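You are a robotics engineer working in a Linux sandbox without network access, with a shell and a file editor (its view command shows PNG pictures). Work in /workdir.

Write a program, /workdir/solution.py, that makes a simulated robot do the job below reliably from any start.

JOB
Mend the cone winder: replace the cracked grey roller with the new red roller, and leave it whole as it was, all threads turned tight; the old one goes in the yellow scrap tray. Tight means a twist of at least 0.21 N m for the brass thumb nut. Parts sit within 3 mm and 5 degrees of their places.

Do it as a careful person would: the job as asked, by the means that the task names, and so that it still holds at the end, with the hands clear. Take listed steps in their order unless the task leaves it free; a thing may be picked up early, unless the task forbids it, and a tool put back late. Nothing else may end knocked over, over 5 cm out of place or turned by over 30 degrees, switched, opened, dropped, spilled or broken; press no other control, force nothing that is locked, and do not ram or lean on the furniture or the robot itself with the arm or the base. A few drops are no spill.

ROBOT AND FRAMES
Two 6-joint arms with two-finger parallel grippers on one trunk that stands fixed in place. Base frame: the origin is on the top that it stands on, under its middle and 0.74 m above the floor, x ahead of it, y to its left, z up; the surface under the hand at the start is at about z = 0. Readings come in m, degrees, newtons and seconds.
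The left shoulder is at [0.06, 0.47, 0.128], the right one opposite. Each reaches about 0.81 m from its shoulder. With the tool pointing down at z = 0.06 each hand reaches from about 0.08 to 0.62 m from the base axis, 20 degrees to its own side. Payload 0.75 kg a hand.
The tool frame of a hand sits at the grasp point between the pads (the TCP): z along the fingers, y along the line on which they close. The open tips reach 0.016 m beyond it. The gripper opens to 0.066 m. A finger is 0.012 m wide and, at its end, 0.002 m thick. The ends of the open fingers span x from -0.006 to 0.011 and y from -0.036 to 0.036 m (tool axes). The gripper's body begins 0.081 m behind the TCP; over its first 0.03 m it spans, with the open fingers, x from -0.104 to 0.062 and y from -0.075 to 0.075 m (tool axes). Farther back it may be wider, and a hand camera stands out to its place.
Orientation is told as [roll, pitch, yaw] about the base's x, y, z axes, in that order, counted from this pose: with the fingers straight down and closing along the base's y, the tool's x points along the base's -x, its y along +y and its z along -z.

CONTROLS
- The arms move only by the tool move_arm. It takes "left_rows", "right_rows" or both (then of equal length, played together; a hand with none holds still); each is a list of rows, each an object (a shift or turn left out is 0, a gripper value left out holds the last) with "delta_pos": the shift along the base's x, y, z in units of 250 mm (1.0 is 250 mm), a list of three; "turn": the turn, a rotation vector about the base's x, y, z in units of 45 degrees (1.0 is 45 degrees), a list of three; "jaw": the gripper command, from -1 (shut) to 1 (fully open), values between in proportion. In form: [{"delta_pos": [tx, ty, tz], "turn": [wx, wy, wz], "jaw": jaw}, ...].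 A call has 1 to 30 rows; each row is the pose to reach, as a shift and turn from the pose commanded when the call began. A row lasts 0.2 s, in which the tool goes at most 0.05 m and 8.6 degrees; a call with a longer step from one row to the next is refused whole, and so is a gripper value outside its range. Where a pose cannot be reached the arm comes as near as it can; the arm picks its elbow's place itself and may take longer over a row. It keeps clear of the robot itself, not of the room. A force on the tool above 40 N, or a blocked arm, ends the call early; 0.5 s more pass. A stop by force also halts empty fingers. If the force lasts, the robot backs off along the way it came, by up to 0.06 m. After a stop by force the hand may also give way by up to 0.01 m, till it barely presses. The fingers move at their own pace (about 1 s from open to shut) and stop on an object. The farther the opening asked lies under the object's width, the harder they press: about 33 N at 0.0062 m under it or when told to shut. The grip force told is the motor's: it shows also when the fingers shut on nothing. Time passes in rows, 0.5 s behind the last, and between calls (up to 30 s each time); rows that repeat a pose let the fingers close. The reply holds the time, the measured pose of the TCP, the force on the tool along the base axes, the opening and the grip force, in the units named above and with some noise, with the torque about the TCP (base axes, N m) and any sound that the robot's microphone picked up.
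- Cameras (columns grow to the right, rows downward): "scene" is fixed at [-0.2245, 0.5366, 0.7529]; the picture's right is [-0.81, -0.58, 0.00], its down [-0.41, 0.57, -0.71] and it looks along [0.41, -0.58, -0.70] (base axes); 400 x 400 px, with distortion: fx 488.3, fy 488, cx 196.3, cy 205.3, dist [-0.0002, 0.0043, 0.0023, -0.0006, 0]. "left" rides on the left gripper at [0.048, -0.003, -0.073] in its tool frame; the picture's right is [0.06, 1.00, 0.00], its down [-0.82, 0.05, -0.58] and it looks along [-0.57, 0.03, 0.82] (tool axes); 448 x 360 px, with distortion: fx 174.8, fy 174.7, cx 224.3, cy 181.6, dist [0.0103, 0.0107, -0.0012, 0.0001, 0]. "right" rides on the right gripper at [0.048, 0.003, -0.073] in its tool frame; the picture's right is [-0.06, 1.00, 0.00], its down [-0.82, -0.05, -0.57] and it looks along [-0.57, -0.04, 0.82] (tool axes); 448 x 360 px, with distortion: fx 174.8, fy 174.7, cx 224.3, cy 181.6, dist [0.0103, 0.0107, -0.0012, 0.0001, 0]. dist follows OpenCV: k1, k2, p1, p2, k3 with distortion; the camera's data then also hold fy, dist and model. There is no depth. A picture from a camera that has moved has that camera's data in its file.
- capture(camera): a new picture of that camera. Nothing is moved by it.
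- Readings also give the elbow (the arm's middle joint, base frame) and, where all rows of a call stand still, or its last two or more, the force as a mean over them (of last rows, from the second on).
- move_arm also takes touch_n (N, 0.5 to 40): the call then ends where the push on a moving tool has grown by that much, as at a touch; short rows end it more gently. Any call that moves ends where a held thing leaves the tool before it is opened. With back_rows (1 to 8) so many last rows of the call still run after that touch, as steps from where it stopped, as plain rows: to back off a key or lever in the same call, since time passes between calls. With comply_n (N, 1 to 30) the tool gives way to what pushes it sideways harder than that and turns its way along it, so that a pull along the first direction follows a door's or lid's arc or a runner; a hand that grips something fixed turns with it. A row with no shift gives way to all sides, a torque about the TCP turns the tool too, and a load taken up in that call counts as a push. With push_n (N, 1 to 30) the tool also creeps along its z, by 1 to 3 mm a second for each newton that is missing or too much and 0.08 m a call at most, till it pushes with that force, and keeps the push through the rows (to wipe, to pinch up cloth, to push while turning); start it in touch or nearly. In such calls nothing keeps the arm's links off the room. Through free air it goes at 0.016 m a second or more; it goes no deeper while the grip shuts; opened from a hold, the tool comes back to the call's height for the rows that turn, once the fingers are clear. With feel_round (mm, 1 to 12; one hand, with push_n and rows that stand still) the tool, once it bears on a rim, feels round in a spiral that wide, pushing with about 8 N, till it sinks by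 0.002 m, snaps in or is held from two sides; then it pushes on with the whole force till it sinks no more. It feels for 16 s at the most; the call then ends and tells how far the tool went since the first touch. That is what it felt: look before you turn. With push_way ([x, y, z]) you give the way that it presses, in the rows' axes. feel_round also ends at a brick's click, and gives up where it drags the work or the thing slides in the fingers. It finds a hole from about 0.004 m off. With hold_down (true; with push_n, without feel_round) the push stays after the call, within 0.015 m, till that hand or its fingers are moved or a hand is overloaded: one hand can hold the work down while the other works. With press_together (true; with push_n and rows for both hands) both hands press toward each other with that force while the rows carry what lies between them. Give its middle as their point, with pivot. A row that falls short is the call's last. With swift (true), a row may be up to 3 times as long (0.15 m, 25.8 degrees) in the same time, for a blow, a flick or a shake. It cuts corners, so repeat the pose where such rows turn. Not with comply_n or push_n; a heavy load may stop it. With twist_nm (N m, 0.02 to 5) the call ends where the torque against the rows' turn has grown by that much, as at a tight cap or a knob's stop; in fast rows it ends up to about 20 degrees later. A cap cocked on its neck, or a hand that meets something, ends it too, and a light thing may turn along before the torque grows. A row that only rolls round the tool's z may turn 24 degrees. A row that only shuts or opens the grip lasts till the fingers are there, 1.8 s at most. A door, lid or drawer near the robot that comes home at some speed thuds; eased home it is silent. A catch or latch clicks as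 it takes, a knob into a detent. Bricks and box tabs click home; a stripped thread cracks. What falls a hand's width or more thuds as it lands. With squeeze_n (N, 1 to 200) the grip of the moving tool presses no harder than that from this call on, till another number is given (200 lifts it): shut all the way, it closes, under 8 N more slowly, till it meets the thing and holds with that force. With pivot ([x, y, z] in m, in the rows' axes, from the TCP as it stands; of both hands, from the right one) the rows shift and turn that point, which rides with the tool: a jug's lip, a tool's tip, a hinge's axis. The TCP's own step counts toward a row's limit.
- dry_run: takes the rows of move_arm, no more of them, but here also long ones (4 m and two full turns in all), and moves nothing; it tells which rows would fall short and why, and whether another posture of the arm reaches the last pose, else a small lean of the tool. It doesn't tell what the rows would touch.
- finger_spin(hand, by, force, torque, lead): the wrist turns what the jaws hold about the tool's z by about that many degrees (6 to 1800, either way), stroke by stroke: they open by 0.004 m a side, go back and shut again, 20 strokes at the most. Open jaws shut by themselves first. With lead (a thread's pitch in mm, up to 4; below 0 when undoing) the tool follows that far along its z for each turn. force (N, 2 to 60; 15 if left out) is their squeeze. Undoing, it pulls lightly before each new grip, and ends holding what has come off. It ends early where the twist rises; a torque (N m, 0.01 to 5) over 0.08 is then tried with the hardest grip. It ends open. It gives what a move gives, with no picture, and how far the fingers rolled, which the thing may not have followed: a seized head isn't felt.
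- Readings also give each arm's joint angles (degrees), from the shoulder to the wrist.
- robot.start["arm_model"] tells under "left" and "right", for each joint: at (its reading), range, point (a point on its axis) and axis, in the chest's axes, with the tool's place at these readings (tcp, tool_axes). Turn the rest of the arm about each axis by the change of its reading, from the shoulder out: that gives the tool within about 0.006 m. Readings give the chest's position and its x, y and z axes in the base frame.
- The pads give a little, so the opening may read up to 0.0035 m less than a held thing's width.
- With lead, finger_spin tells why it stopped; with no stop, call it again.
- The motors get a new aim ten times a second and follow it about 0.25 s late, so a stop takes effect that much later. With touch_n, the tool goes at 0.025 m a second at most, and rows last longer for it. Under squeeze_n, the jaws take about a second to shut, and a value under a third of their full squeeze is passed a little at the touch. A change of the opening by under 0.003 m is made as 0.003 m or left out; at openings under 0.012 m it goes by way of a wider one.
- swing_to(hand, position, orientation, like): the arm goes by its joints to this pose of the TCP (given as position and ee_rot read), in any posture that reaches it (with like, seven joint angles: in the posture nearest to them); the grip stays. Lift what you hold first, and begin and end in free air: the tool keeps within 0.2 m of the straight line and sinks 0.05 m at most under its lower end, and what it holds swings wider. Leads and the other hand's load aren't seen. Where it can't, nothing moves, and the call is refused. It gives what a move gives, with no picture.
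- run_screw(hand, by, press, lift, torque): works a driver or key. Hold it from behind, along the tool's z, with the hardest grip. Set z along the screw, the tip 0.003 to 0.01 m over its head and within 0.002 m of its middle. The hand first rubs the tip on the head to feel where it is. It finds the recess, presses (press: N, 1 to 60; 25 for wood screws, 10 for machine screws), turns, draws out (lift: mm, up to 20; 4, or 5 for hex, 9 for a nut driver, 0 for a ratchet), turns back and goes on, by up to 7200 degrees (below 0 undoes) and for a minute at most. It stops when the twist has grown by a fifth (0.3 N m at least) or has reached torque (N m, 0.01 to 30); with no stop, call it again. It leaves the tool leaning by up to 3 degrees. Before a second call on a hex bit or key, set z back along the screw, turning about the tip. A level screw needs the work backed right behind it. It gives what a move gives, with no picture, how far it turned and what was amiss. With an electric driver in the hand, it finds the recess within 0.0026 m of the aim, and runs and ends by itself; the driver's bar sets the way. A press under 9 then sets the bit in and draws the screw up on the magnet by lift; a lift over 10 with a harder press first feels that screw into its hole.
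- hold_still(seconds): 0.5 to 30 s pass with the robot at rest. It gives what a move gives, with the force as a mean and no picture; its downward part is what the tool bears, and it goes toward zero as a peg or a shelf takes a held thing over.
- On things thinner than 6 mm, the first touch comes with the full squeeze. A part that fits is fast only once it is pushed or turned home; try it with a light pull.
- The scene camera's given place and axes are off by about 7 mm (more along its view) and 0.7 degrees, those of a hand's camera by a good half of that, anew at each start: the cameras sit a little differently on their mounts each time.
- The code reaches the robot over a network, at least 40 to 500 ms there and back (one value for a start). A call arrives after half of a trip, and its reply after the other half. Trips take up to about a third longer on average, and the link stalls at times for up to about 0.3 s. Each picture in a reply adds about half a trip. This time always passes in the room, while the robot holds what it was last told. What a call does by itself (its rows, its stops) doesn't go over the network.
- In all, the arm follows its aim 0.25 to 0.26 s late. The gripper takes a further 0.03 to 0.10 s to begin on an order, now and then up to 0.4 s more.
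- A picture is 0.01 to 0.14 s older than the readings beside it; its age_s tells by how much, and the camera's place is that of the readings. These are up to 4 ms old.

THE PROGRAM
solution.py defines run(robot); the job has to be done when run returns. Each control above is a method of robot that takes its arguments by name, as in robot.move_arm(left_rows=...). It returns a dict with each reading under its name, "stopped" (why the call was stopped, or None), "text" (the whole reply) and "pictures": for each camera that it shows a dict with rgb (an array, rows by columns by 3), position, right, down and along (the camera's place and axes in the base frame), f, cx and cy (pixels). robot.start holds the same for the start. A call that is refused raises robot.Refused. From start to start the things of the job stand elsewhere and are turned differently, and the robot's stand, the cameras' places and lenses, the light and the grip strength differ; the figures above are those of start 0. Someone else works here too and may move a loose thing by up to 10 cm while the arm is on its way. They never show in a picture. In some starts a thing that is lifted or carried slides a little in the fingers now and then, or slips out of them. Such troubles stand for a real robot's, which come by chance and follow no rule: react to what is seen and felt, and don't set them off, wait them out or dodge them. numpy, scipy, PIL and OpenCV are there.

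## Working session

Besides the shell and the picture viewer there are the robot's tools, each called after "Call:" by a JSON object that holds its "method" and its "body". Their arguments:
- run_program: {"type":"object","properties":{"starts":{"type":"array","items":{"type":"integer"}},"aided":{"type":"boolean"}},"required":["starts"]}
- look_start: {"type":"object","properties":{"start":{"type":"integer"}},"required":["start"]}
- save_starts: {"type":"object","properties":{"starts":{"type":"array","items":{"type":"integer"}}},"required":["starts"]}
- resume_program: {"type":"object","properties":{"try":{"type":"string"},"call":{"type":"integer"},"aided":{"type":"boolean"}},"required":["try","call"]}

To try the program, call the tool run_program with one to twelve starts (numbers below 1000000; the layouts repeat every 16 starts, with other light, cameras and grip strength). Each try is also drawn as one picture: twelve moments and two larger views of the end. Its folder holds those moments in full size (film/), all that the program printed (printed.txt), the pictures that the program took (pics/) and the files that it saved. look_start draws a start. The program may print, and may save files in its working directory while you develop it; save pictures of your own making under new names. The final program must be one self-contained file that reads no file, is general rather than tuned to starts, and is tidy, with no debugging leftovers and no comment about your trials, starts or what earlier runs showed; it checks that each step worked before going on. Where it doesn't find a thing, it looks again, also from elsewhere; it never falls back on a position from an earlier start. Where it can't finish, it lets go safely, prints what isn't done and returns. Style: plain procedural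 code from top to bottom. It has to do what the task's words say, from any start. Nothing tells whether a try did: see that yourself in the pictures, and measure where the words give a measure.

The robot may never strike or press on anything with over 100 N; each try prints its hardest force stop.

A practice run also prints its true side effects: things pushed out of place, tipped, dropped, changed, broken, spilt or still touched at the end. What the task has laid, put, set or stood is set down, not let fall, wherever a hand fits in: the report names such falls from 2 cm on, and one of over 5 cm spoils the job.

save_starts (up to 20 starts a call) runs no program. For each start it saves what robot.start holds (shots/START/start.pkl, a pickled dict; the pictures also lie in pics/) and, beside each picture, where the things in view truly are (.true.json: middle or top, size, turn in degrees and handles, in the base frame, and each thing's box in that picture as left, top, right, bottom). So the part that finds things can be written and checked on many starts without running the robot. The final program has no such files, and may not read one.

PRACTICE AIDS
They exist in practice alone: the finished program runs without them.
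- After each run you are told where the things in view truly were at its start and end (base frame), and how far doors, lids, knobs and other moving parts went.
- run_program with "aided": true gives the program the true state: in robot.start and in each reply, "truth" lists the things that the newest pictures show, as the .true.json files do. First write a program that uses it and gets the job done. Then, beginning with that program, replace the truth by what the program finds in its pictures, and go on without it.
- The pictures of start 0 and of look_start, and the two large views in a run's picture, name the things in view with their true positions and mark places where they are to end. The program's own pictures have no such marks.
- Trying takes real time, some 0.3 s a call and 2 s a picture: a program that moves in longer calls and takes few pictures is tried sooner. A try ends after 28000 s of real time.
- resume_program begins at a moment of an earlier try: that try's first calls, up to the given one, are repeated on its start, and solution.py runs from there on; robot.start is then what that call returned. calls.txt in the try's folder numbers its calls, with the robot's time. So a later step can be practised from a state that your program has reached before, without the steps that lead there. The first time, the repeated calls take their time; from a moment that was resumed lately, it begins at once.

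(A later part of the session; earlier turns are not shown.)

```bash
cd /workdir && cat src/c_see.py src/d_model.py src/e_cal.py
```

```text
# ---------------------------------------------------------------- outlines in pictures

def project(view, camera, points):
    pic = view.picture
    local = (np.asarray(points) - camera[:3, 3]) @ camera[:3, :3]
    depth = np.maximum(local[..., 2], MM)
    x, y = np.clip(local[..., 0] / depth, -3, 3), np.clip(local[..., 1] / depth, -3, 3)
    k1, k2, p1, p2, k3 = pic["dist"]
    r = x * x + y * y
    gain = 1 + r * (k1 + r * (k2 + r * k3))
    return np.stack([pic["cx"] + pic["f"] * (x * gain + 2 * p1 * x * y + p2 * (r + 2 * x * x)),
                     pic["cy"] + pic["fy"] * (y * gain + p1 * (r + 2 * y * y) + 2 * p2 * x * y)], -1)


def sample(image, pixels, outside=None):
    pixels = pixels.astype(np.float32)
    border = cv2.BORDER_REPLICATE if outside is None else cv2.BORDER_CONSTANT
    return cv2.remap(image, pixels[..., 0], pixels[..., 1], cv2.INTER_LINEAR, borderMode=border,
                     borderValue=outside or 0)


def profiles(view, pixels, normals, steps):
    """The colours along each normal, averaged a little along the edge."""
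    along = normals[:, ::-1] * [1, -1]
    line = steps[None, :, None] * normals[:, None]
    return sum(sample(view.image, (pixels + side * along)[:, None] + line) for side in (-1, 0, 1)) / 3


def find_edges(view, pixels, normals, tone, reach):
    """How far along each outward normal the tone ends, and how sharply."""
    steps = np.arange(-reach - 3, reach + 3.01, 0.5)
    light = np.log(profiles(view, pixels, normals, steps) + 12)
    slope = 2 * ndimage.gaussian_filter1d(light, 1.6, axis=1, order=1, mode="nearest")
    if tone == ANY:
        slope = np.linalg.norm(slope - 0.6 * slope.mean(2, keepdims=True), axis=2)
    else:
        slope = -slope @ np.array(tone)
    best = np.argmax(slope * np.exp(-0.5 * (steps / (1.2 * reach)) ** 2) * (np.abs(steps) <= reach), axis=1)
    offset, strength = steps[best], slope[np.arange(len(best)), best]
    for _ in range(2):
        colours = profiles(view, pixels + offset[:, None] * normals, normals, np.arange(-2.5, 2.51, 0.5)) ** 2.2
        outer = colours[:, -2:].mean(1)
        contrast = colours[:, :2].mean(1) - outer
        cover = ((colours[:, 2:-2] - outer[:, None]) * contrast[:, None]).sum((1, 2))
        offset = offset + np.clip(0.5 * cover / ((contrast ** 2).sum(1) + 1e-6) - 1.75, -0.6, 0.6)
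    return offset, strength


def corners_of(*bodies):
    return np.vstack([ring for body in bodies for ring in (body.low, body.high)])


def footprint(corners):
    """The outermost of these corners as seen from above, counter-clockwise."""
    return cv2.convexHull(np.float32(corners[:, :2]))[:, 0].astype(float)


def segments(body, eye):
    """The pairs of corners that make up a convex body's outline from this eye."""
    low, high = body.low, body.high
    n = len(low)
    i = np.arange(n)
    j = (i + 1) % n
    up = high.mean(0) - low.mean(0)
    side = (np.cross(low[j] - low, high - low) * (eye - low)).sum(1) > 0
    top, bottom = up @ (eye - high[0]) > 0, up @ (eye - low[0]) < 0
    kinds = {"t": np.c_[i + n, j + n][side != top], "b": np.c_[i, j][side != bottom],
             "s": np.c_[j, j + n][side != side[j]]}
    return np.vstack([kinds[kind] for kind in body.edges])


def outline(view, camera, body):
    """Evenly spread points of the body's outline, their pixels and outward normals."""
    corners = corners_of(body)
    seen = project(view, camera, corners)
    pairs = segments(body, camera[:3, 3])
    lengths = np.clip(np.linalg.norm(seen[pairs[:, 1]] - seen[pairs[:, 0]], axis=1), 1e-6, 500)
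    ends = np.r_[0, np.cumsum(lengths)]
    marks = np.arange(1.25, ends[-1], 2.5)
    k = np.searchsorted(ends, marks) - 1
    a, b = corners[pairs[k, 0]], corners[pairs[k, 1]]
    points = a + (b - a) * ((marks - ends[k]) / lengths[k])[:, None]
    pixels, normals = edge_normals(view, camera, points, b - a)
    inward = ((pixels - project(view, camera, corners.mean(0))) * normals).sum(1) < 0
    normals[inward] *= -1
    return points, pixels, normals


def edge_normals(view, camera, points, tangents):
    pixels = project(view, camera, points)
    normals = (project(view, camera, points + 1e-4 * tangents) - pixels)[:, ::-1] * [-1, 1]
    return pixels, normals / (np.linalg.norm(normals, axis=1)[:, None] + 1e-12)


def cover(mask, view, camera, corners, margin=2):
    hull = cv2.convexHull(np.round(project(view, camera, corners)).astype(np.int32))
    cv2.fillConvexPoly(mask, hull, 1)
    if margin:
        cv2.polylines(mask, [hull], True, 1, 2 * margin + 1)


def hidden(view, things=(), margin=2):
    """The pixels that the fingers, the picture's rim and these (bodies, pose) pairs hide."""
    mask = np.ones(view.image.shape[:2], np.uint8)
    mask[3:-3, 3:-3] = 0
    if view.tool is not None:
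        for corners in finger_hulls(view.width):
            cover(mask, view, view.camera, apply(view.tool, corners), margin)
    for bodies, pose in things:
        for body in bodies:
            cover(mask, view, view.camera, apply(pose, corners_of(body)), margin)
    return mask


def hues_of(view):
    """Each pixel's hue: the logarithms of red over green and of green over blue."""
    return -np.diff(np.log(cv2.GaussianBlur(view.image, (0, 0), 0.6) + 10))


def of_hue(view, hue):
    """The pixels that have this hue, or one that glare has paled."""
    hues, hue = hues_of(view), np.array(hue)
    depth = np.clip(hues @ hue / (hue @ hue), np.interp(view.image.max(2), [130, 240], [0.8, 0.3]), 1.1)
    return np.linalg.norm(hues - depth[..., None] * hue, axis=2) < 0.15 + 0.1 * depth * np.hypot(*hue)


def silhouette(view):
    """The view with all that isn't green table made plain light, which hides glints and shadows."""
    hues = hues_of(view)
    table = np.median(hues[(hues[..., 0] < -0.05) & (hues[..., 1] > 0)], axis=0)
    light = np.interp(np.linalg.norm(hues - table, axis=2), [0.13, 0.27], [100, 200])
    light = cv2.GaussianBlur(cv2.morphologyEx(np.float32(light), cv2.MORPH_CLOSE, np.ones((3, 3))), (0, 0), 0.7)
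    return SimpleNamespace(**{**vars(view), "image": np.dstack([light] * 3)})


def filled_share(view, bodies, pose, mask, pixels):
    """How much of what shows of the bodies is made up of these pixels."""
    inside = np.zeros_like(mask)
    for body in bodies:
        cover(inside, view, view.camera, apply(pose, corners_of(body)), 0)
    inside = inside > mask
    return (inside & pixels).sum() / max(inside.sum(), 1)


def is_free(mask, pixels):
    index = np.clip(np.round(pixels).astype(int), 0, [mask.shape[1] - 1, mask.shape[0] - 1])
    return mask[index[..., 1], index[..., 0]] == 0


def match_edges(view, bodies, pose, mask, reach):
    """Pairs the visible outlines of the bodies, listed front to back, with edges of the picture."""
    camera = inverse(pose) @ view.camera
    mask = mask.copy()
    found = [np.zeros((0, 8))]
    for body in bodies:
        if body.tone is not None and reach <= body.reach:
            points, pixels, normals = outline(view, camera, body)
            free = is_free(mask, pixels)
            if free.any():
                points, pixels, normals = points[free], pixels[free], normals[free]
                offset, strength = find_edges(view, pixels, normals, body.tone, reach)
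                found.append(np.c_[points, pixels + offset[:, None] * normals, normals, strength > 0.025])
        if body.hides:
            cover(mask, view, camera, corners_of(body))
    found = np.vstack(found)
    return found[found[:, 7] > 0, :7], len(found)


def edge_misses(view, camera, found):
    return ((project(view, camera, found[:, :3]) - found[:, 3:5]) * found[:, 5:7]).sum(1)


def fit(view, bodies, guess, sigma, mask, reaches=(8, 5, 3, 2), start=None):
    """Fits a thing's pose to the picture; sigma tells how far it may lie from the guess, in its own axes."""
    x = np.zeros(6) if start is None else gap(np.eye(4), inverse(guess) @ start)
    info, good, count = np.zeros((6, 6)), 0, 0
    for reach in reaches:
        found, count = match_edges(view, bodies, guess @ twist(x), mask, reach)
        if len(found) < 8:
            return SimpleNamespace(pose=guess, info=np.zeros((6, 6)), share=0.0, count=0)
        noise = max(1.0, reach / 2)

        def misses(y):
            return edge_misses(view, inverse(guess @ twist(y)) @ view.camera, found) / noise

        x, info = solve(misses, x, sigma, soft=0.45, rounds=2)
        good = int((np.abs(misses(x)) * noise < 0.7).sum())
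    return SimpleNamespace(pose=guess @ twist(x), info=info, share=good / count, count=good)


def plane_pixels(view, xs, ys, height):
    return project(view, view.camera, np.stack(np.meshgrid(xs, ys, [height], indexing="ij"), -1)[:, :, 0])


def edge_map(view, mask, xs, ys, height, tone):
    """The directions of the edges on a level plane: signed for a tone, else as doubled angles."""
    pixels = plane_pixels(view, xs, ys, height)
    light = cv2.GaussianBlur(np.log(sample(view.image, pixels) + 12), (0, 0), 1.2)
    dx, dy = np.gradient(light, axis=(0, 1))
    if tone == ANY:
        dx, dy = [d - 0.6 * d.mean(2, keepdims=True) for d in (dx, dy)]
        edges = ((dx + 1j * dy) ** 2).sum(2) / ((dx ** 2 + dy ** 2).sum(2) + 0.025 ** 2)
    else:
        edges = -(dx + 1j * dy) @ np.array(tone)
        edges /= np.hypot(np.abs(edges), 0.03)
    return edges * is_free(mask, pixels)


def level_rings(body):
    """The level rings that stand for a body in a search."""
    if np.ptp(body.high[:, 2]) > MM:
        ring = footprint(corners_of(body))
        return [np.c_[ring, np.full(len(ring), corners_of(body)[:, 2].mean())]]
    return [body.high, body.low] if body.high[0, 2] - body.low[0, 2] > 0.03 else [body.high]


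def ring_marks(ring, cell):
    """Evenly spread points of a level ring and its outward normals, as complex numbers."""
    corners = np.r_[ring, ring[:1]] @ [1, 1j, 0]
    ends = np.r_[0, np.cumsum(np.abs(np.diff(corners)))]
    marks = np.arange(cell / 2, ends[-1], cell)
    sides = np.diff(corners)[np.searchsorted(ends, marks) - 1]
    return np.interp(marks, ends, corners), -1j * sides / np.abs(sides)


def search(view, bodies, mask, centre, radius, yaws, cell, count):
    """The upright poses within radius of centre that match the picture's edges best."""
    outlined = [b for b in bodies if b.tone is not None and b.reach > 5]
    half = int(np.hypot(*corners_of(*outlined)[:, :2].T).max() / cell) + 2
    steps = np.arange(-half - int(radius / cell), half + int(radius / cell) + 1) * cell
    xs, ys = centre[0] + steps, centre[1] + steps
    scores = np.zeros((len(yaws), len(steps) - 2 * half, len(steps) - 2 * half))
    for body in outlined:
        for ring in level_rings(body):
            edges = edge_map(view, mask, xs, ys, centre[2] + ring[0, 2], body.tone)
            points, normals = ring_marks(ring, cell)
            for score, spin in zip(scores, np.exp(1j * np.array(yaws))):
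                pattern = np.zeros((2 * half + 1, 2 * half + 1), complex)
                index = np.round(points * spin / cell) + half * (1 + 1j)
                np.add.at(pattern, (index.real.astype(int), index.imag.astype(int)),
                          (normals * spin) ** (2 if body.tone == ANY else 1))
                for part in (np.real, np.imag):
                    score += cv2.matchTemplate(np.float32(part(edges)), np.float32(part(pattern)), cv2.TM_CCORR)
    poses = []
    for _ in range(count):
        k, i, j = np.unravel_index(scores.argmax(), scores.shape)
        poses.append(flat(xs[i + half], ys[j + half], yaws[k], centre[2]))
        scores[:, max(i - 5, 0):i + 6, max(j - 5, 0):j + 6] = -np.inf
    return poses


# ---------------------------------------------------------------- shapes, in mm
# The winder's frame lies on the table under the roller's pin, its x toward the yarn guide, its y along the bar.

ANY = "any"
BLUE = (0.0, -1.0, 1.0)
WARM = (0.7, 0.0, -0.7)
RED = (0.7, -0.7, 0.0)
YELLOW = (0.4, 0.3, -0.7)
DARK = (-0.3, -0.3, -0.3)


def body(low, high, tone=None, edges="tbs", reach=99, hides=True):
    """A convex body between two rings of corners; one without a tone only hides what lies behind it."""
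    return SimpleNamespace(low=low * MM, high=high * MM, tone=tone, edges=edges, reach=reach, hides=hides)


def cone(x, y, r0, z0, r1, z1, *args, **kwargs):
    angle = np.arange(36) * 10 * DEG
    rings = [np.c_[x + r * np.cos(angle), y + r * np.sin(angle), z + 0 * angle] for r, z in ((r0, z0), (r1, z1))]
    return body(*rings, *args, **kwargs)


def rim(x, y, r, z, tone, reach=99):
    return cone(x, y, r, z - 0.02, r, z, tone, "tb", reach, False)


def slab(x0, x1, y0, y1, z0, z1, round_by, *args, **kwargs):
    r = round_by
    corners = []
    for k, centre in enumerate([(x1 - r, y1 - r), (x0 + r, y1 - r), (x0 + r, y0 + r), (x1 - r, y0 + r)]):
        angle = (k + np.linspace(0, 1, 7 if r > 3 else 2)) * np.pi / 2
        corners.append(centre + r * np.c_[np.cos(angle), np.sin(angle)])
    corners = np.vstack(corners)
    return body(*[np.c_[corners, np.full(len(corners), z)] for z in (z0, z1)], *args, **kwargs)


def placed(bodies, pose, reach=99):
    """The bodies at this pose; their edges count only once a fit is within reach pixels."""
    return [SimpleNamespace(**{**vars(b), "low": apply(pose, b.low), "high": apply(pose, b.high),
                               "reach": min(b.reach, reach)}) for b in bodies]


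def roller_shape(tone):
    return [rim(0, 0, 4.35, 48, DARK, 5), rim(0, 0, 8, 48, ANY, 5), cone(0, 0, 8, 16, 8, 48, ANY, "s", 3),
            cone(0, 0, 20, 0, 20, 16, tone)]


CORE = [rim(0, 0, 4.55, 85, DARK, 5), rim(0, 0, 11.55, 85, ANY), cone(0, 0, 23, 0, 13.2, 83, ANY, "sb")]
NUT = [rim(0, 0, 3.35, 15, DARK, 3), rim(0, 0, 13.75, 15, ANY), cone(0, 0, 13.75, 3.5, 13.75, 15, ANY, "b", 2)]
UPTURNED_NUT = NUT[:1] + placed(NUT[1:], shift(0, 0, -3.5 * MM))
ROLLER_SIDE = [cone(0, 0, 20, 0, 20, 16, ANY), cone(0, 0, 8, 16, 8, 48, ANY, "ts")]
BAR = [rim(0, 0, 8.8, 8, ANY, 3), rim(47, 0, 3.8, 8, ANY, 2), rim(-47, 0, 3.8, 8, ANY, 2),
       slab(-60.7, 60.7, -12.75, 12.75, 0.2, 7.9, 0.2, ANY)]
TRAY = [slab(-70, 70, -70, 70, 2, 25, 12, YELLOW)]
GUIDE = [slab(69, 73, 11, 33, 82, 103, 1), cone(71, 22, 2, 19, 2, 85), cone(71, 22, 6, 14, 6, 19)]
BASE = [cone(0, 47, 9, 14, 8, 40), cone(0, -47, 9, 14, 8, 40), cone(-110, 0, 7, 32, 7, 68),
        cone(-73, 0, 52, 28.4, 52, 31.5, WARM), slab(16.35, 76.3, -42.05, -28.05, 13.98, 14, 0.1, WARM, hides=False),
        slab(-137, 81.7, -64.25, 64.25, 3.9, 13.05, 15.6, BLUE)]

# A finger's gripping face: x of its two long edges at the tip, how they spread behind it, and the tip's z.
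FINGER = SimpleNamespace(far=-2.5 * MM, near=8.2 * MM, spread=0.303, tip=17.5 * MM, back=0.7 * MM, taper=0.06)


ROUND, BOTH_WAYS, ONE_WAY = 0.0, np.pi, 2 * np.pi  # the turn after which a thing looks the same again


def form(shape, hold, width, period=ROUND, aside=2.5):
    """A part as it rests: the height at which the pads take it, how far off the wrist's axis, and the opening."""
    return SimpleNamespace(shape=shape, hold=hold * MM, width=width * MM, period=period, aside=aside * MM)


def lying(shape, tilt, at, width, period=ONE_WAY):
    """The form of a part that has fallen toward x and is taken this far up its axis."""
    tilted = placed(shape, frame(turn([0, tilt * DEG, 0])) @ shift(0, 0, -at * MM))
    height = -corners_of(*tilted)[:, 2].min()
    return form(placed(tilted, shift(0, 0, height)), height / MM + 3, width, period)


FORMS = {
    "core": form(CORE, 54, 34.7),
    "far nut": form(NUT, 14.5, 26.4, aside=0),
    "near nut": form(NUT, 14.5, 26.4, aside=0),
    "bar": form(BAR, 10.5, 25.2, BOTH_WAYS),
    "grey roller": form(roller_shape(ANY), 38, 15.0),
    "red roller": form(roller_shape(RED), 38, 15.0),
    "lying core": lying([cone(0, 0, 23, 0, 13, 85, ANY)], 96.7, 45, 36.5),
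    "upturned nut": form(UPTURNED_NUT, 13, 26.4),
    "nut on its rim": lying([cone(0, 0, 13.5, 0, 13.5, 11.5, ANY)], 90, 5.75, 26.4, BOTH_WAYS),
    "roller on its rim": lying(ROLLER_SIDE, 90, 10, 39),
    "lying roller": lying(ROLLER_SIDE, 110.6, 10, 39),
}


def part(seat, tips, hue, falls):
    return SimpleNamespace(seat=seat, tips=np.array(tips) * MM, hue=hue, falls=falls)


# Each part: its foot's place on the winder (turned as the hand comes), the heights of the tips that it has to pass on
# its way down, its hue, and the forms that it may have after a fall.
PARTS = {
    "core": part(flat(0, 0, 180 * DEG, 0.056), [98, 66], (0.05, 0.08), ["lying core"]),
    "far nut": part(flat(0, 0.047, 90 * DEG, 0.048), [58], (0.31, 1.0), ["upturned nut", "nut on its rim"]),
    "near nut": part(flat(0, -0.047, 90 * DEG, 0.048), [58], (0.31, 1.0), ["upturned nut", "nut on its rim"]),
    "bar": part(flat(0, 0, 90 * DEG, 0.040), [66, 58, 48], (0.05, 0.06), []),
    "grey roller": part(flat(0, 0, 180 * DEG, 0.018), [98], (0.08, 0.12), ["roller on its rim", "lying roller"]),
    "red roller": part(flat(0, 0, 180 * DEG, 0.018), [98], (1.0, 0.25), ["roller on its rim", "lying roller"]),
}
PAD = (0, 0, 0.008)  # the middle of the pads' grip, in the tool's frame


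def grip_on(name, lean=0.0):
    """The pose in the tool's frame in which a form is taken."""
    return inverse(shift(0, 0, FORMS[name].hold) @ down(0, lean) @ shift(-FORMS[name].aside, 0, -PAD[2]))


def winder_bodies(fitted, before=None, reach=0):
    """The winder with parts at these lifts over their seats, front to back; with before, only what hides that part."""
    roller = any("roller" in name for name in fitted)
    posts = [cone(0, y, 3, 48 if "bar" in fitted else 40, 3, 58) for y in (47, -47)]
    pin = [cone(0, 0, 4, 66, 4, 98), cone(0, 0, 8, 48, 8, 66)] if roller else [cone(0, 0, 4, 18, 4, 98)]
    bodies = list(GUIDE)
    for name, each in PARTS.items():
        bodies += {"far nut": pin, "bar": posts}.get(name, [])
        if name == before:
            return bodies
        if name in fitted:
            bodies += placed(FORMS[name].shape, raised(each.seat, fitted[name]), reach)
    return bodies + BASE


def finger_hulls(width):
    def section(side, z, x0, x1, thick):
        return [[x, side * (width / 2 + y * MM), z * MM] for x in (x0 * MM, x1 * MM) for y in (0, thick)]

    hulls = []
    for side in (-1, 1):
        hulls.append(np.array(section(side, 17.5, -2.5, 9, 3) + section(side, -50, -23, 30, 33)))
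        hulls.append(np.array(section(side, -45, -21, 36, 36) + section(side, -66, -42, 36, 36)))
    return hulls


def finger_edges(width):
    """Points on the edges of both gripping faces, and the edges' directions."""
    f = FINGER
    points, tangents = [], []
    for side in (-1, 1):
        far, near = np.linspace(3, 58, 22) * MM, np.linspace(3, 38, 16) * MM
        across = f.far + (f.near - f.far) * np.linspace(0.2, 0.8, 6)
        for x, behind, tangent in [(f.far - f.spread * far, far, [-f.spread, 0, -1]),
                                   (f.near + f.spread * near, near, [-f.spread, 0, 1]),
                                   (across, 0 * across, [-1, 0, 0])]:
            points.append(np.c_[x, side * (width / 2 + f.back + f.taper * behind), f.tip - behind])
            tangents.append(np.tile(side * np.array(tangent), (len(x), 1)))
    return np.vstack(points), np.vstack(tangents)


# ---------------------------------------------------------------- calibration

def fit_fingers(arm, views):
    """Finds where the camera sits on the hand from the fingers' edges; gives that and its information."""
    steps = np.arange(-13, 13.1, 1.0) * MM
    grid = np.stack(np.meshgrid(steps, steps, steps), -1).reshape(-1, 3)
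    score = -0.02 * (grid ** 2).sum(1) / (8 * MM) ** 2
    for view in views:
        points, tangents = finger_edges(view.width)
        normals = edge_normals(view, arm.mount, points, tangents)[1]
        light = cv2.GaussianBlur(np.log(view.image.mean(2) + 20), (0, 0), 1.2)
        pixels = project(view, arm.mount, points[None] - grid[:, None])
        slope = sum(sample(cv2.Sobel(light, -1, 1 - k, k), pixels) * normals[:, k] for k in (0, 1))
        score += np.clip(slope / 0.4, -0.3, 1).mean(1) / len(views)
    x = np.r_[grid[score.argmax()], 0, 0, 0]
    for reach in (3, 2, 2):
        founds = []
        for view in views:
            points, tangents = finger_edges(view.width)
            pixels, normals = edge_normals(view, moved(arm.mount, x), points, tangents)
            offset, strength = find_edges(view, pixels, normals, DARK, reach)
            keep = (strength > 0.06) & (np.abs(pixels - [224, 180]) < [218, 174]).all(1)
            founds.append(np.c_[points, pixels + offset[:, None] * normals, normals][keep])

        def misses(y):
            each = [edge_misses(v, moved(arm.mount, y), found) for v, found in zip(views, founds)]
            return np.concatenate(each) / np.sqrt(len(views))

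        x, info = solve(misses, x, CAL_SIGMA[:6], soft=0.4 / np.sqrt(len(views)), rounds=2)
    return x, info


def calibrate(arm, views, fits, fingers):
    """Solves for the arm's calibration from sightings of the winder; gives the winder's pose and each misfit."""
    slack = np.diag(np.r_[[0.4 * MM] * 3, [0.12 * DEG] * 3] ** 2)
    sights = []
    for view, found in zip(views, fits):
        seen = inverse(view.camera) @ found.pose
        spread = np.linalg.inv(found.info + np.eye(6)) + slack
        sights.append((view, seen, np.linalg.cholesky(np.linalg.inv(spread)).T))
    mount, mount_info = fingers
    mount_root = np.linalg.cholesky(np.linalg.inv(
        np.linalg.inv(mount_info + np.eye(6)) + np.diag(np.r_[[0.5 * MM] * 3, [0.2 * DEG] * 3] ** 2))).T

    def misses(x):
        out = [mount_root @ (x[:6] - mount)]
        for view, seen, root in sights:
            camera = forward(arm, view.q + bend(x, view.torque))[0] @ true_mount(arm, x)
            out.append(root @ gap(np.eye(4), inverse(flat(*x[18:])) @ camera @ seen))
        return np.concatenate(out)

    rough = [*fits[-1].pose[:2, 3], yaw_of(fits[-1].pose)]
    x = np.r_[mount, arm.cal[6:], rough]
    sigma, mean = np.r_[CAL_SIGMA, 1, 1, 1], np.r_[CAL_MEAN, rough]
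    x = solve(misses, x, sigma, mean, rounds=2)[0]
    x = solve(misses, x, sigma, mean, soft=3, rounds=2)[0]
    arm.cal = x[:18]
    arm.pose = true_pose(arm, arm.q)
    return flat(*x[18:]), np.linalg.norm(misses(x).reshape(-1, 6), axis=1)
```

```bash
cd /workdir && sed -n 1,400p src/f_job.py
```

```text
# ---------------------------------------------------------------- getting about

class Trouble(Exception):
    """A step did not work."""


def must(worked, why):
    if not worked:
        raise Trouble(why)


HAND_YAW = {"left": -90 * DEG, "right": 90 * DEG}  # keeps the gripper's long side off the far edge of the table
LOOKOUTS = {"right": [(0.18, -0.15), (0.19, -0.3), (0.33, -0.5), (0.18, -0.02)],
            "left": [(0.18, 0.24), (0.18, 0.08), (0.25, 0.33)]}
GATE = (0.19, -0.31)     # the way between the winder and the right arm's side of the table
SIDE = -0.42             # where that side begins
FAR, EDGE = 0.31, -0.34  # the hand keeps out of the corner beyond these, where the leaflet stands
KEEP_OUT = body(*[np.array([[x, EDGE, z], [0.6, EDGE, z], [0.6, 0.3, z], [x, 0.3, z]]) / MM
                  for x, z in ((FAR, 0), (FAR + 0.1, 0.27))])


def polar(arm, point):
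    """A point's distance and bearing from the arm's shoulder."""
    dx, dy = point[:2] - arm.points[0, :2]
    return np.hypot(dx, dy), np.arctan2(dy, dx)


def lean_to(arm, x, y, height=0.0):
    """How far the hand has to lean outward to get to a place with its elbow still well bent."""
    distance = polar(arm, np.array([x, y]))[0] + 0.7 * max(height - 0.15, 0)
    return np.interp(distance, [0.433, 0.66], [-10 * DEG, 38 * DEG])


def apart(a, b):
    return np.hypot(*(a[:2, 3] - b[:2, 3]))


def lowest(arm, pose):
    """The height of the fingertips, or of the foot of what they hold."""
    return (pose @ arm.grip)[2, 3] if arm.held else apply(pose, [0, 0, FINGER.tip])[2]


def holds(arm):
    return abs(arm.width - FORMS[arm.held].width) < 4 * MM


def check_hold(arm):
    must(not arm.held or holds(arm), "the %s slipped" % arm.held)


def move(arm, goal, pace=0.03):
    arrived = travel(arm, goal, pace)
    check_hold(arm)
    must(arrived, "the %s arm was stopped: %s" % (arm.name, arm.reply["stopped"]))


def hand_points(width):
    """Points all over the two fingers and the gripper's body, in the tool's frame."""
    fingers = [ndimage.zoom(hull.reshape(2, 2, 2, 3), (4, 2.5, 1.5, 1), order=1) for hull in finger_hulls(width)]
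    gripper = np.mgrid[-104:66:11j, -75:75:9j, -80:-150:2j].reshape(3, -1).T * MM
    return np.r_[np.reshape(fingers, (-1, 3)), gripper]


def obstacles(job, arm, but=None):
    """The bodies of the winder and of the loose parts."""
    bodies = [] if arm.winder is None else placed(winder_bodies(job.fitted), arm.winder)
    for name, (kind, pose) in job.places.items():
        bodies += [] if name == but else placed(FORMS[kind].shape, pose)
    return bodies


def headroom(bodies, points, margin):
    """How far the points lie above the bodies, where they come within margin of them."""
    least = np.inf
    for each in bodies:
        rings = np.linspace(each.low, each.high, 2 + int(np.linalg.norm((each.high - each.low).mean(0)) / 0.025))
        for corners in np.hstack([rings[:-1], rings[1:]]):
            ring = footprint(corners) @ [1, 1j]
            sides = np.roll(ring, -1) - ring
            outside = -((points @ [1, 1j, 0] - ring[:, None]) * (np.abs(sides) / sides)[:, None]).imag
            least = min(least, points[outside.max(0) < margin, 2].min(initial=np.inf) - corners[:, 2].max())
    return least


def at_height(arm, pose, height):
    return raised(pose, height - lowest(arm, pose))


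def clear_height(job, arm, a, b):
    """The height at which the hand, and what it holds, clear everything on the way from a to b."""
    points = hand_points(max(arm.width, (arm.jaw + 1) * OPEN / 2))[::2]
    if arm.held:
        points = np.r_[points, apply(arm.grip, corners_of(*FORMS[arm.held].shape))[::2]]
    way = gap(a, b)
    parts = np.linspace(0, 1, int(np.hypot(*way[:2]) / 0.025 + np.linalg.norm(way[3:]) / (20 * DEG)) + 2)
    swept = np.vstack([apply(at_height(arm, moved(a, way * u), 0), points) for u in parts])
    return max(0.012 - headroom(obstacles(job, arm), swept, 0.02), 0.07 if arm.held else 0.1)


def go_over(job, arm, goal):
    """Goes to the goal, or above it where it lies low; a part is carried no higher than it has to be."""
    stops = [arm.pose, goal]
    if arm.name == "right" and (arm.pose[1, 3] < SIDE) != (goal[1, 3] < SIDE):
        stops.insert(1, shift(*GATE, min(goal[2, 3], arm.pose[2, 3])) @ down(HAND_YAW["right"]))
    for k in reversed(range(1, len(stops))):
        a, b = stops[k - 1:k + 1]
        if abs(yaw_of(a) - yaw_of(b)) > 150 * DEG:  # the wrist can't roll right round
            stops.insert(k, shift(*(a + b)[:3, 3] / 2) @ down((yaw_of(a) + yaw_of(b)) / 2))
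    heights = [clear_height(job, arm, a, b) for a, b in zip(stops, stops[1:])]
    if heights[0] > lowest(arm, arm.pose) + 5 * MM:
        move(arm, at_height(arm, arm.pose, heights[0]), 0.015)
    for k, stop in enumerate(stops[1:]):
        move(arm, at_height(arm, stop, max(lowest(arm, stop), *heights[k:k + 2])))


def look_down(job, arm, x, y, height=0.22):
    if x > FAR - 0.04 and y > EDGE - 0.12:
        x, y = (x, EDGE - 0.12) if y < EDGE else (FAR - 0.04, y)
    go_over(job, arm, shift(x, y, height) @ down(HAND_YAW[arm.name], lean_to(arm, x, y, height)))
    return capture(arm)


def retire(job, arm):
    x, y = (0.25, 0.35) if arm.name == "left" else (0.24, -0.39)
    go_over(job, arm, shift(x, y, 0.24) @ down(HAND_YAW[arm.name] / 2))


# ---------------------------------------------------------------- finding the winder

UNKNOWN = np.r_[[20 * MM] * 2, 15 * MM, [4 * DEG] * 2, 6 * DEG]    # how far a thing may lie from a guess
LOOSE = np.r_[[8 * MM] * 2, 4 * MM, [1 * DEG] * 2, 6 * DEG]
ASTRAY = np.r_[[8 * MM] * 2, 10 * MM, [2 * DEG] * 2, 6 * DEG]
RESTING = np.r_[[8 * MM] * 2, 0.8 * MM, [1 * DEG] * 2, 6 * DEG]
KNOWN = np.r_[[3 * MM] * 2, 1.5 * MM, [0.3 * DEG] * 2, 1 * DEG]
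SEATED = np.r_[[0.7 * MM] * 2, 5 * MM, [1 * DEG] * 2, 2 * DEG]
IN_HAND = np.r_[4 * MM, 0.5 * MM, 1.5 * MM, 0.5 * DEG, 1.5 * DEG, 0.5 * DEG]


def level(pose, height=0.0):
    return flat(*pose[:2, 3], yaw_of(pose), height)


def blind(arm, view, margin=2):
    return hidden(view, [(FORMS[arm.held].shape, view.tool @ arm.grip)] if arm.held else [], margin)


def is_good(found, count):
    return found.share > 0.6 and found.count >= count


def find(view, bodies, mask, centre, radius, period, sigma, ignored=None):
    """The fits of a thing anywhere near centre, the best first; ignored pixels start no fit."""
    cell = 4 * MM if np.abs(bodies[-1].low).max() > 0.065 else 2 * MM
    yaws = np.arange(0, max(period, DEG), 5 * DEG)
    poses = search(view, bodies, mask if ignored is None else mask | ignored, centre, radius, yaws, cell, 5)
    fits = [fit(view, bodies, pose, sigma, mask, (10, 7, 5, 3, 2, 2) if cell > 3 * MM else (5, 3, 2, 2))
            for pose in poses]
    return sorted(fits, key=lambda f: -f.share * f.count)


def find_winder(job, arm, sigma):
    for x, y in LOOKOUTS[arm.name][::3] * 2 if arm.name == "right" else [(0.18, 0.08), (0.2, 0.15)] * 2:
        view = look_down(job, arm, x, y, 0.25)
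        found = find(view, winder_bodies(job.fitted), blind(arm, view, 6), (x, y, 0), 0.3, ONE_WAY, sigma)[0]
        if is_good(found, 80):
            arm.winder = level(found.pose)
            return
    raise Trouble("the winder is not to be seen")


def see_grip(arm, view):
    """Measures how the part in the hand sits; on the winder, or fallen over, it may be too hidden for that."""
    check_hold(arm)
    shape, mask, guess = FORMS[arm.held].shape, hidden(view, margin=1), view.tool @ arm.grip
    found = fit(view, shape, guess, IN_HAND, mask, (5, 3, 2, 2))
    if not is_good(found, 35) and not arm.tied:
        found = fit(view, shape, guess, 3 * IN_HAND, mask, (16, 12, 8, 5, 3, 2, 2))
    if is_good(found, 35):
        arm.grip = inverse(view.tool) @ found.pose
    else:
        must(arm.tied or arm.held not in PARTS, "the %s is not to be seen in the hand" % arm.held)


def look(job, arm):
    """Measures the winder, and how the part in the hand sits, in one picture."""
    view = capture(arm)
    if arm.held:
        see_grip(arm, view)
    bodies, mask = winder_bodies(job.fitted), blind(arm, view)
    found = fit(view, bodies, level(arm.winder), KNOWN, mask, (5, 3, 2, 2))
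    if not is_good(found, 60):
        found = fit(view, bodies, level(arm.winder), LOOSE, mask, (14, 10, 7, 5, 3, 2, 2))
    must(is_good(found, 60), "the winder is not where it was")
    arm.winder = found.pose
    return view


def seat_offset(job, arm, name, lifts):
    """How far a part is seen from its place on the winder, at about one of these lifts; None if it isn't there."""
    view = look(job, arm)
    mask = hidden(view, [(winder_bodies(job.fitted, name), arm.winder)])
    seat = arm.winder @ PARTS[name].seat
    fits = [fit(view, FORMS[name].shape, raised(seat, lift), SEATED, mask, (7, 5, 3, 2, 2)) for lift in lifts]
    found = max(fits, key=lambda f: f.share * f.count)
    return gap(seat, found.pose) if is_good(found, 20) else None


# Looks that calibrate an arm: outward from the pin, sideways, height, roll, lean and opening.
SURVEY = [(-0.06, 0, 0.19, 0, -12, 0.066), (-0.1, 0, 0.13, 0, 0, 0.05), (-0.09, -0.03, 0.175, 35, 0, 0.04),
          (-0.02, 0, 0.18, -45, 0, 0.066), (0.02, 0, 0.185, -85, 0, 0.05), (0, 0, 0.185, -110, -15, 0.066),
          (-0.05, 0, 0.22, -30, 10, 0.033), (-0.02, 0, 0.18, 0, 25, 0.066)]


def survey(job, arm):
    """Calibrates the arm on the winder, seen from several sides; False if the looks don't agree."""
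    views, fits, fingers = [], [], None
    side = 1 if arm.name == "right" else -1
    for out, across, height, roll, lean, width in SURVEY:
        distance, bearing = polar(arm, arm.winder[:3, 3])
        reach = 0.52 + 0.2 * np.sin(min(lean, 20) * DEG) - 0.7 * (height - 0.13)
        goal = flat(*arm.points[0, :2], bearing) @ shift(min(distance + out, reach), side * across, height)
        arm.jaw = 2 * width / OPEN - 1
        if height > arm.pose[2, 3] + 0.03:
            move(arm, raised(arm.pose, 0.03))
        move(arm, goal @ down(side * roll * DEG, lean * DEG))
        view = capture(arm)
        found = fit(view, winder_bodies(job.fitted, reach=3), arm.winder, UNKNOWN / min(1 + len(views), 4),
                    hidden(view, margin=3), (14, 9, 5, 3, 2, 2))
        if not is_good(found, 60):
            continue
        views.append(view)
        fits.append(found)
        if len(views) in (1, 4, 7):
            fingers = fit_fingers(arm, views)
        arm.winder, misfits = calibrate(arm, views, fits, fingers)
    return len(views) >= 6 and misfits[1:].max() < 8


# ---------------------------------------------------------------- things on the table

# Where the parts that come off are best put down, the room that each needs, and what it takes up along x and y.
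SPOTS = {"far nut": (0.3, -0.47, 0.04, 0.016, 0.016), "near nut": (0.355, -0.47, 0.035, 0.016, 0.016),
         "bar": (0.31, -0.62, 0.07, 0.06, 0.016), "core": (0.39, -0.545, 0.06, 0.024, 0.024),
         "turning": (0.5, -0.62, 0.085, 0, 0)}


def choose_spots(job, arm):
    """Picks bare patches of table on the right arm's side: one for each part, and one to right a fallen part on."""
    cell = 4 * MM
    xs, ys = np.arange(0.1, 0.65, cell), np.arange(-0.8, -0.3, cell)
    gx, gy = np.meshgrid(xs, ys, indexing="ij")
    distance = np.hypot(gx - arm.points[0, 0], gy - arm.points[0, 1])
    wanted = (distance > 0.2) & (distance < 0.48) & (gx > 0.22) & (gy < SIDE - 0.035)
    bare = np.zeros(gx.shape, np.uint8)
    for x, y in [(0.32, -0.45), (0.4, -0.58)]:
        view = look_down(job, arm, x, y)
        pixels = plane_pixels(view, xs, ys, 0.0)
        light = np.log(cv2.GaussianBlur(sample(view.image, pixels), (0, 0), 0.8) + 10)
        hue, seen = light - light.mean(2, keepdims=True), is_free(hidden(view, margin=4), pixels)
        usual = np.median(hue[seen & wanted], axis=0)
        bare |= seen & (np.linalg.norm(hue - usual, axis=2) < 0.5 * np.linalg.norm(usual) + 0.02)
    for name, (x, y, needs, half_x, half_y) in SPOTS.items():
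        room = cv2.distanceTransform(bare, cv2.DIST_L2, 5) * cell
        if name == "turning":  # the hand leans far over toward +y
            room = np.minimum(room, np.roll(room, -int(0.12 / cell), axis=1))
        cost = np.hypot(gx - x, gy - y) + 20 * np.maximum(needs - room, 0) + 9 * ~wanted
        i, j = np.unravel_index(cost.argmin(), cost.shape)
        must(room[i, j] > 0.03, "there is no room on the table")
        job.spots[name] = flat(xs[i], ys[j], 0 if half_x > half_y else HAND_YAW["right"])
        bare[(np.abs(gx - xs[i]) < half_x) & (np.abs(gy - ys[j]) < half_y)] = 0


def find_tray(job, arm):
    for x, y in LOOKOUTS[arm.name] * 2:
        view = look_down(job, arm, x, y)
        found = find(view, TRAY, blind(arm, view, 3), (x, y, 0), 0.22, np.pi / 2, LOOSE)[0]
        if is_good(found, 50):
            return found.pose
    raise Trouble("the tray is not to be seen")


def see_loose(job, arm, view, name, near, radius, share, count):
    """The forms and poses in which a part shows near a place, with that share of its edges; the likeliest first."""
    others = [pose for other, (_, pose) in job.places.items() if other != name]
    mask = hidden(view, [(winder_bodies(job.fitted)[:-len(BASE)], arm.winder)])
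    hued = of_hue(view, PARTS[name].hue)
    ignored = 1 - cv2.dilate(np.uint8(hued), np.ones((9, 9)))
    sightings = []
    for kind, seen in [(name, view), *product(PARTS[name].falls, (view, silhouette(view)))]:
        each = FORMS[kind]
        for found in find(seen, each.shape, mask, near, radius, each.period, ASTRAY, ignored):
            x, y, z = found.pose[:3, 3]
            filled = filled_share(view, each.shape, found.pose, mask, hued)
            if (found.share > share and found.count >= count and filled > 0.25 and -0.012 < z < 0.04
                    and (x < FAR or y < EDGE) and polar(arm, found.pose[:3, 3])[0] < 0.66
                    and all(apart(found.pose, other) > 0.02 for other in others)):
                sightings.append((found.share + 0.3 * filled, kind, found.pose))
    return [sighting[1:] for sighting in sorted(sightings, key=lambda sighting: -sighting[0])]


def find_spare(job, arm, name):
    for x, y in LOOKOUTS[arm.name][1:] + LOOKOUTS[arm.name]:
        sightings = see_loose(job, arm, look_down(job, arm, x, y, 0.2), name, (x, y, 0.0), 0.22, 0.5, 20)
        if sightings:
            job.places[name] = sightings[0]
            return
    raise Trouble("the %s is not to be seen" % name)


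def opening_for(kind):
    return FORMS[kind].width + (0.02 if "core" in kind else 0.016)


def reach_for(job, arm, name, kind, pose):
    """The tool's pose that takes a loose part from above with room for the hand; None if there is none."""
    each, usual = FORMS[kind], HAND_YAW[arm.name]
    x, y, _ = apply(pose, [0, 0, each.hold])
    middle = usual * 2 / 3  # of the yaws that the wrist reaches all over this side
    turns = np.arange(-90, 90, 15) * DEG if each.period == ROUND else np.r_[wrap(yaw_of(pose) - middle, np.pi)]
    bodies, points = obstacles(job, arm, name) + [KEEP_OUT], hand_points(opening_for(kind))
    for margin, lean in product((4 * MM, 0), np.r_[0, 15, -15, 30, -28, 40] * DEG):
        for yaw in sorted(middle + turns, key=lambda yaw: abs(yaw - usual)):
            goal = flat(x, y, yaw, pose[2, 3]) @ inverse(grip_on(kind, lean))
            if headroom(bodies, apply(goal, points), margin) > -4 * MM and reaches(arm, raised(goal, 0.09), goal):
                return goal
    return None


def close_in(job, arm, name, pose):
    """Comes down over a place, looking closer and closer; gives the form and pose of the part there, or None."""
    arm.jaw = 1.0
    view = look_down(job, arm, *pose[:2, 3], 0.13)
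    for above, share, count in [(0.06, 0.5, 15), (0.03, 0.55, 22), (None, 0.6, 25)]:
        sightings = see_loose(job, arm, view, name, pose[:3, 3], 0.024, share, count)
        if not sightings or above is None:
            return sightings[0] if sightings else None
        kind, pose = sightings[0]
        goal = reach_for(job, arm, name, kind, pose)
        if goal is None:
            return None
        arm.jaw = 2 * opening_for(kind) / OPEN - 1
        if apart(goal, arm.pose) > 0.01 or np.linalg.norm(gap(goal, arm.pose)[3:]) > 14 * DEG:
            go_over(job, arm, goal)
        move(arm, raised(goal, above))
        view = capture(arm)


def locate(job, arm, name):
    """Looks for a loose part where it was last, then from all over this arm's side, and ends close above it."""
    last = job.places[name][1]
    sighting, tried = close_in(job, arm, name, last), []
    lookouts = sorted(LOOKOUTS[arm.name] + [tuple(last[:2, 3])], key=lambda at: np.hypot(*(at - last[:2, 3])))
    while lookouts and not sighting:
        x, y = lookouts.pop(0)
        arm.jaw = 1.0
        for _, pose in see_loose(job, arm, look_down(job, arm, x, y, 0.2), name, (x, y, 0.0), 0.22, 0.4, 10)[:4]:
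            if not sighting and all(apart(pose, other) > 0.02 for other in tried):
                tried.append(pose)
                sighting = close_in(job, arm, name, pose)
    must(sighting, "the %s is not to be seen within reach" % name)
    job.places[name] = sighting
    return sighting


# ---------------------------------------------------------------- taking and setting down

TURNING_LEAN = -40 * DEG  # a quarter turn from this lean keeps the gripper off the table


def shut_on(arm, kind, grip, squeeze=25):
    before = arm.width
    set_jaw(arm, 0, squeeze_n=squeeze)
    if abs(arm.width - FORMS[kind].width) > 3 * MM:
        set_jaw(arm, before)
        raise Trouble("the fingers missed the %s" % kind)
    arm.held, arm.grip = kind, grip


def let_go(arm, margin=0.016):
    set_jaw(arm, FORMS[arm.held].width + margin)
    arm.held, arm.tied = None, False


def foot(arm):
    return arm.grip[:3, 3]


def lean_of(arm):
    """How far the hand leans when the part in it rests as it did."""
    return -np.arcsin(arm.grip[0, 2])


def refind(view, kind, pose):
    """The better fit of a form on the table near this pose, by its edges or by its silhouette."""
    shape, mask = FORMS[kind].shape, hidden(view)
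    fits = [fit(seen, shape, pose, RESTING, mask, (8, 5, 3, 2, 2)) for seen in (view, silhouette(view))]
    return max(fits, key=lambda found: found.share)


def take_from_table(job, arm, name):
```

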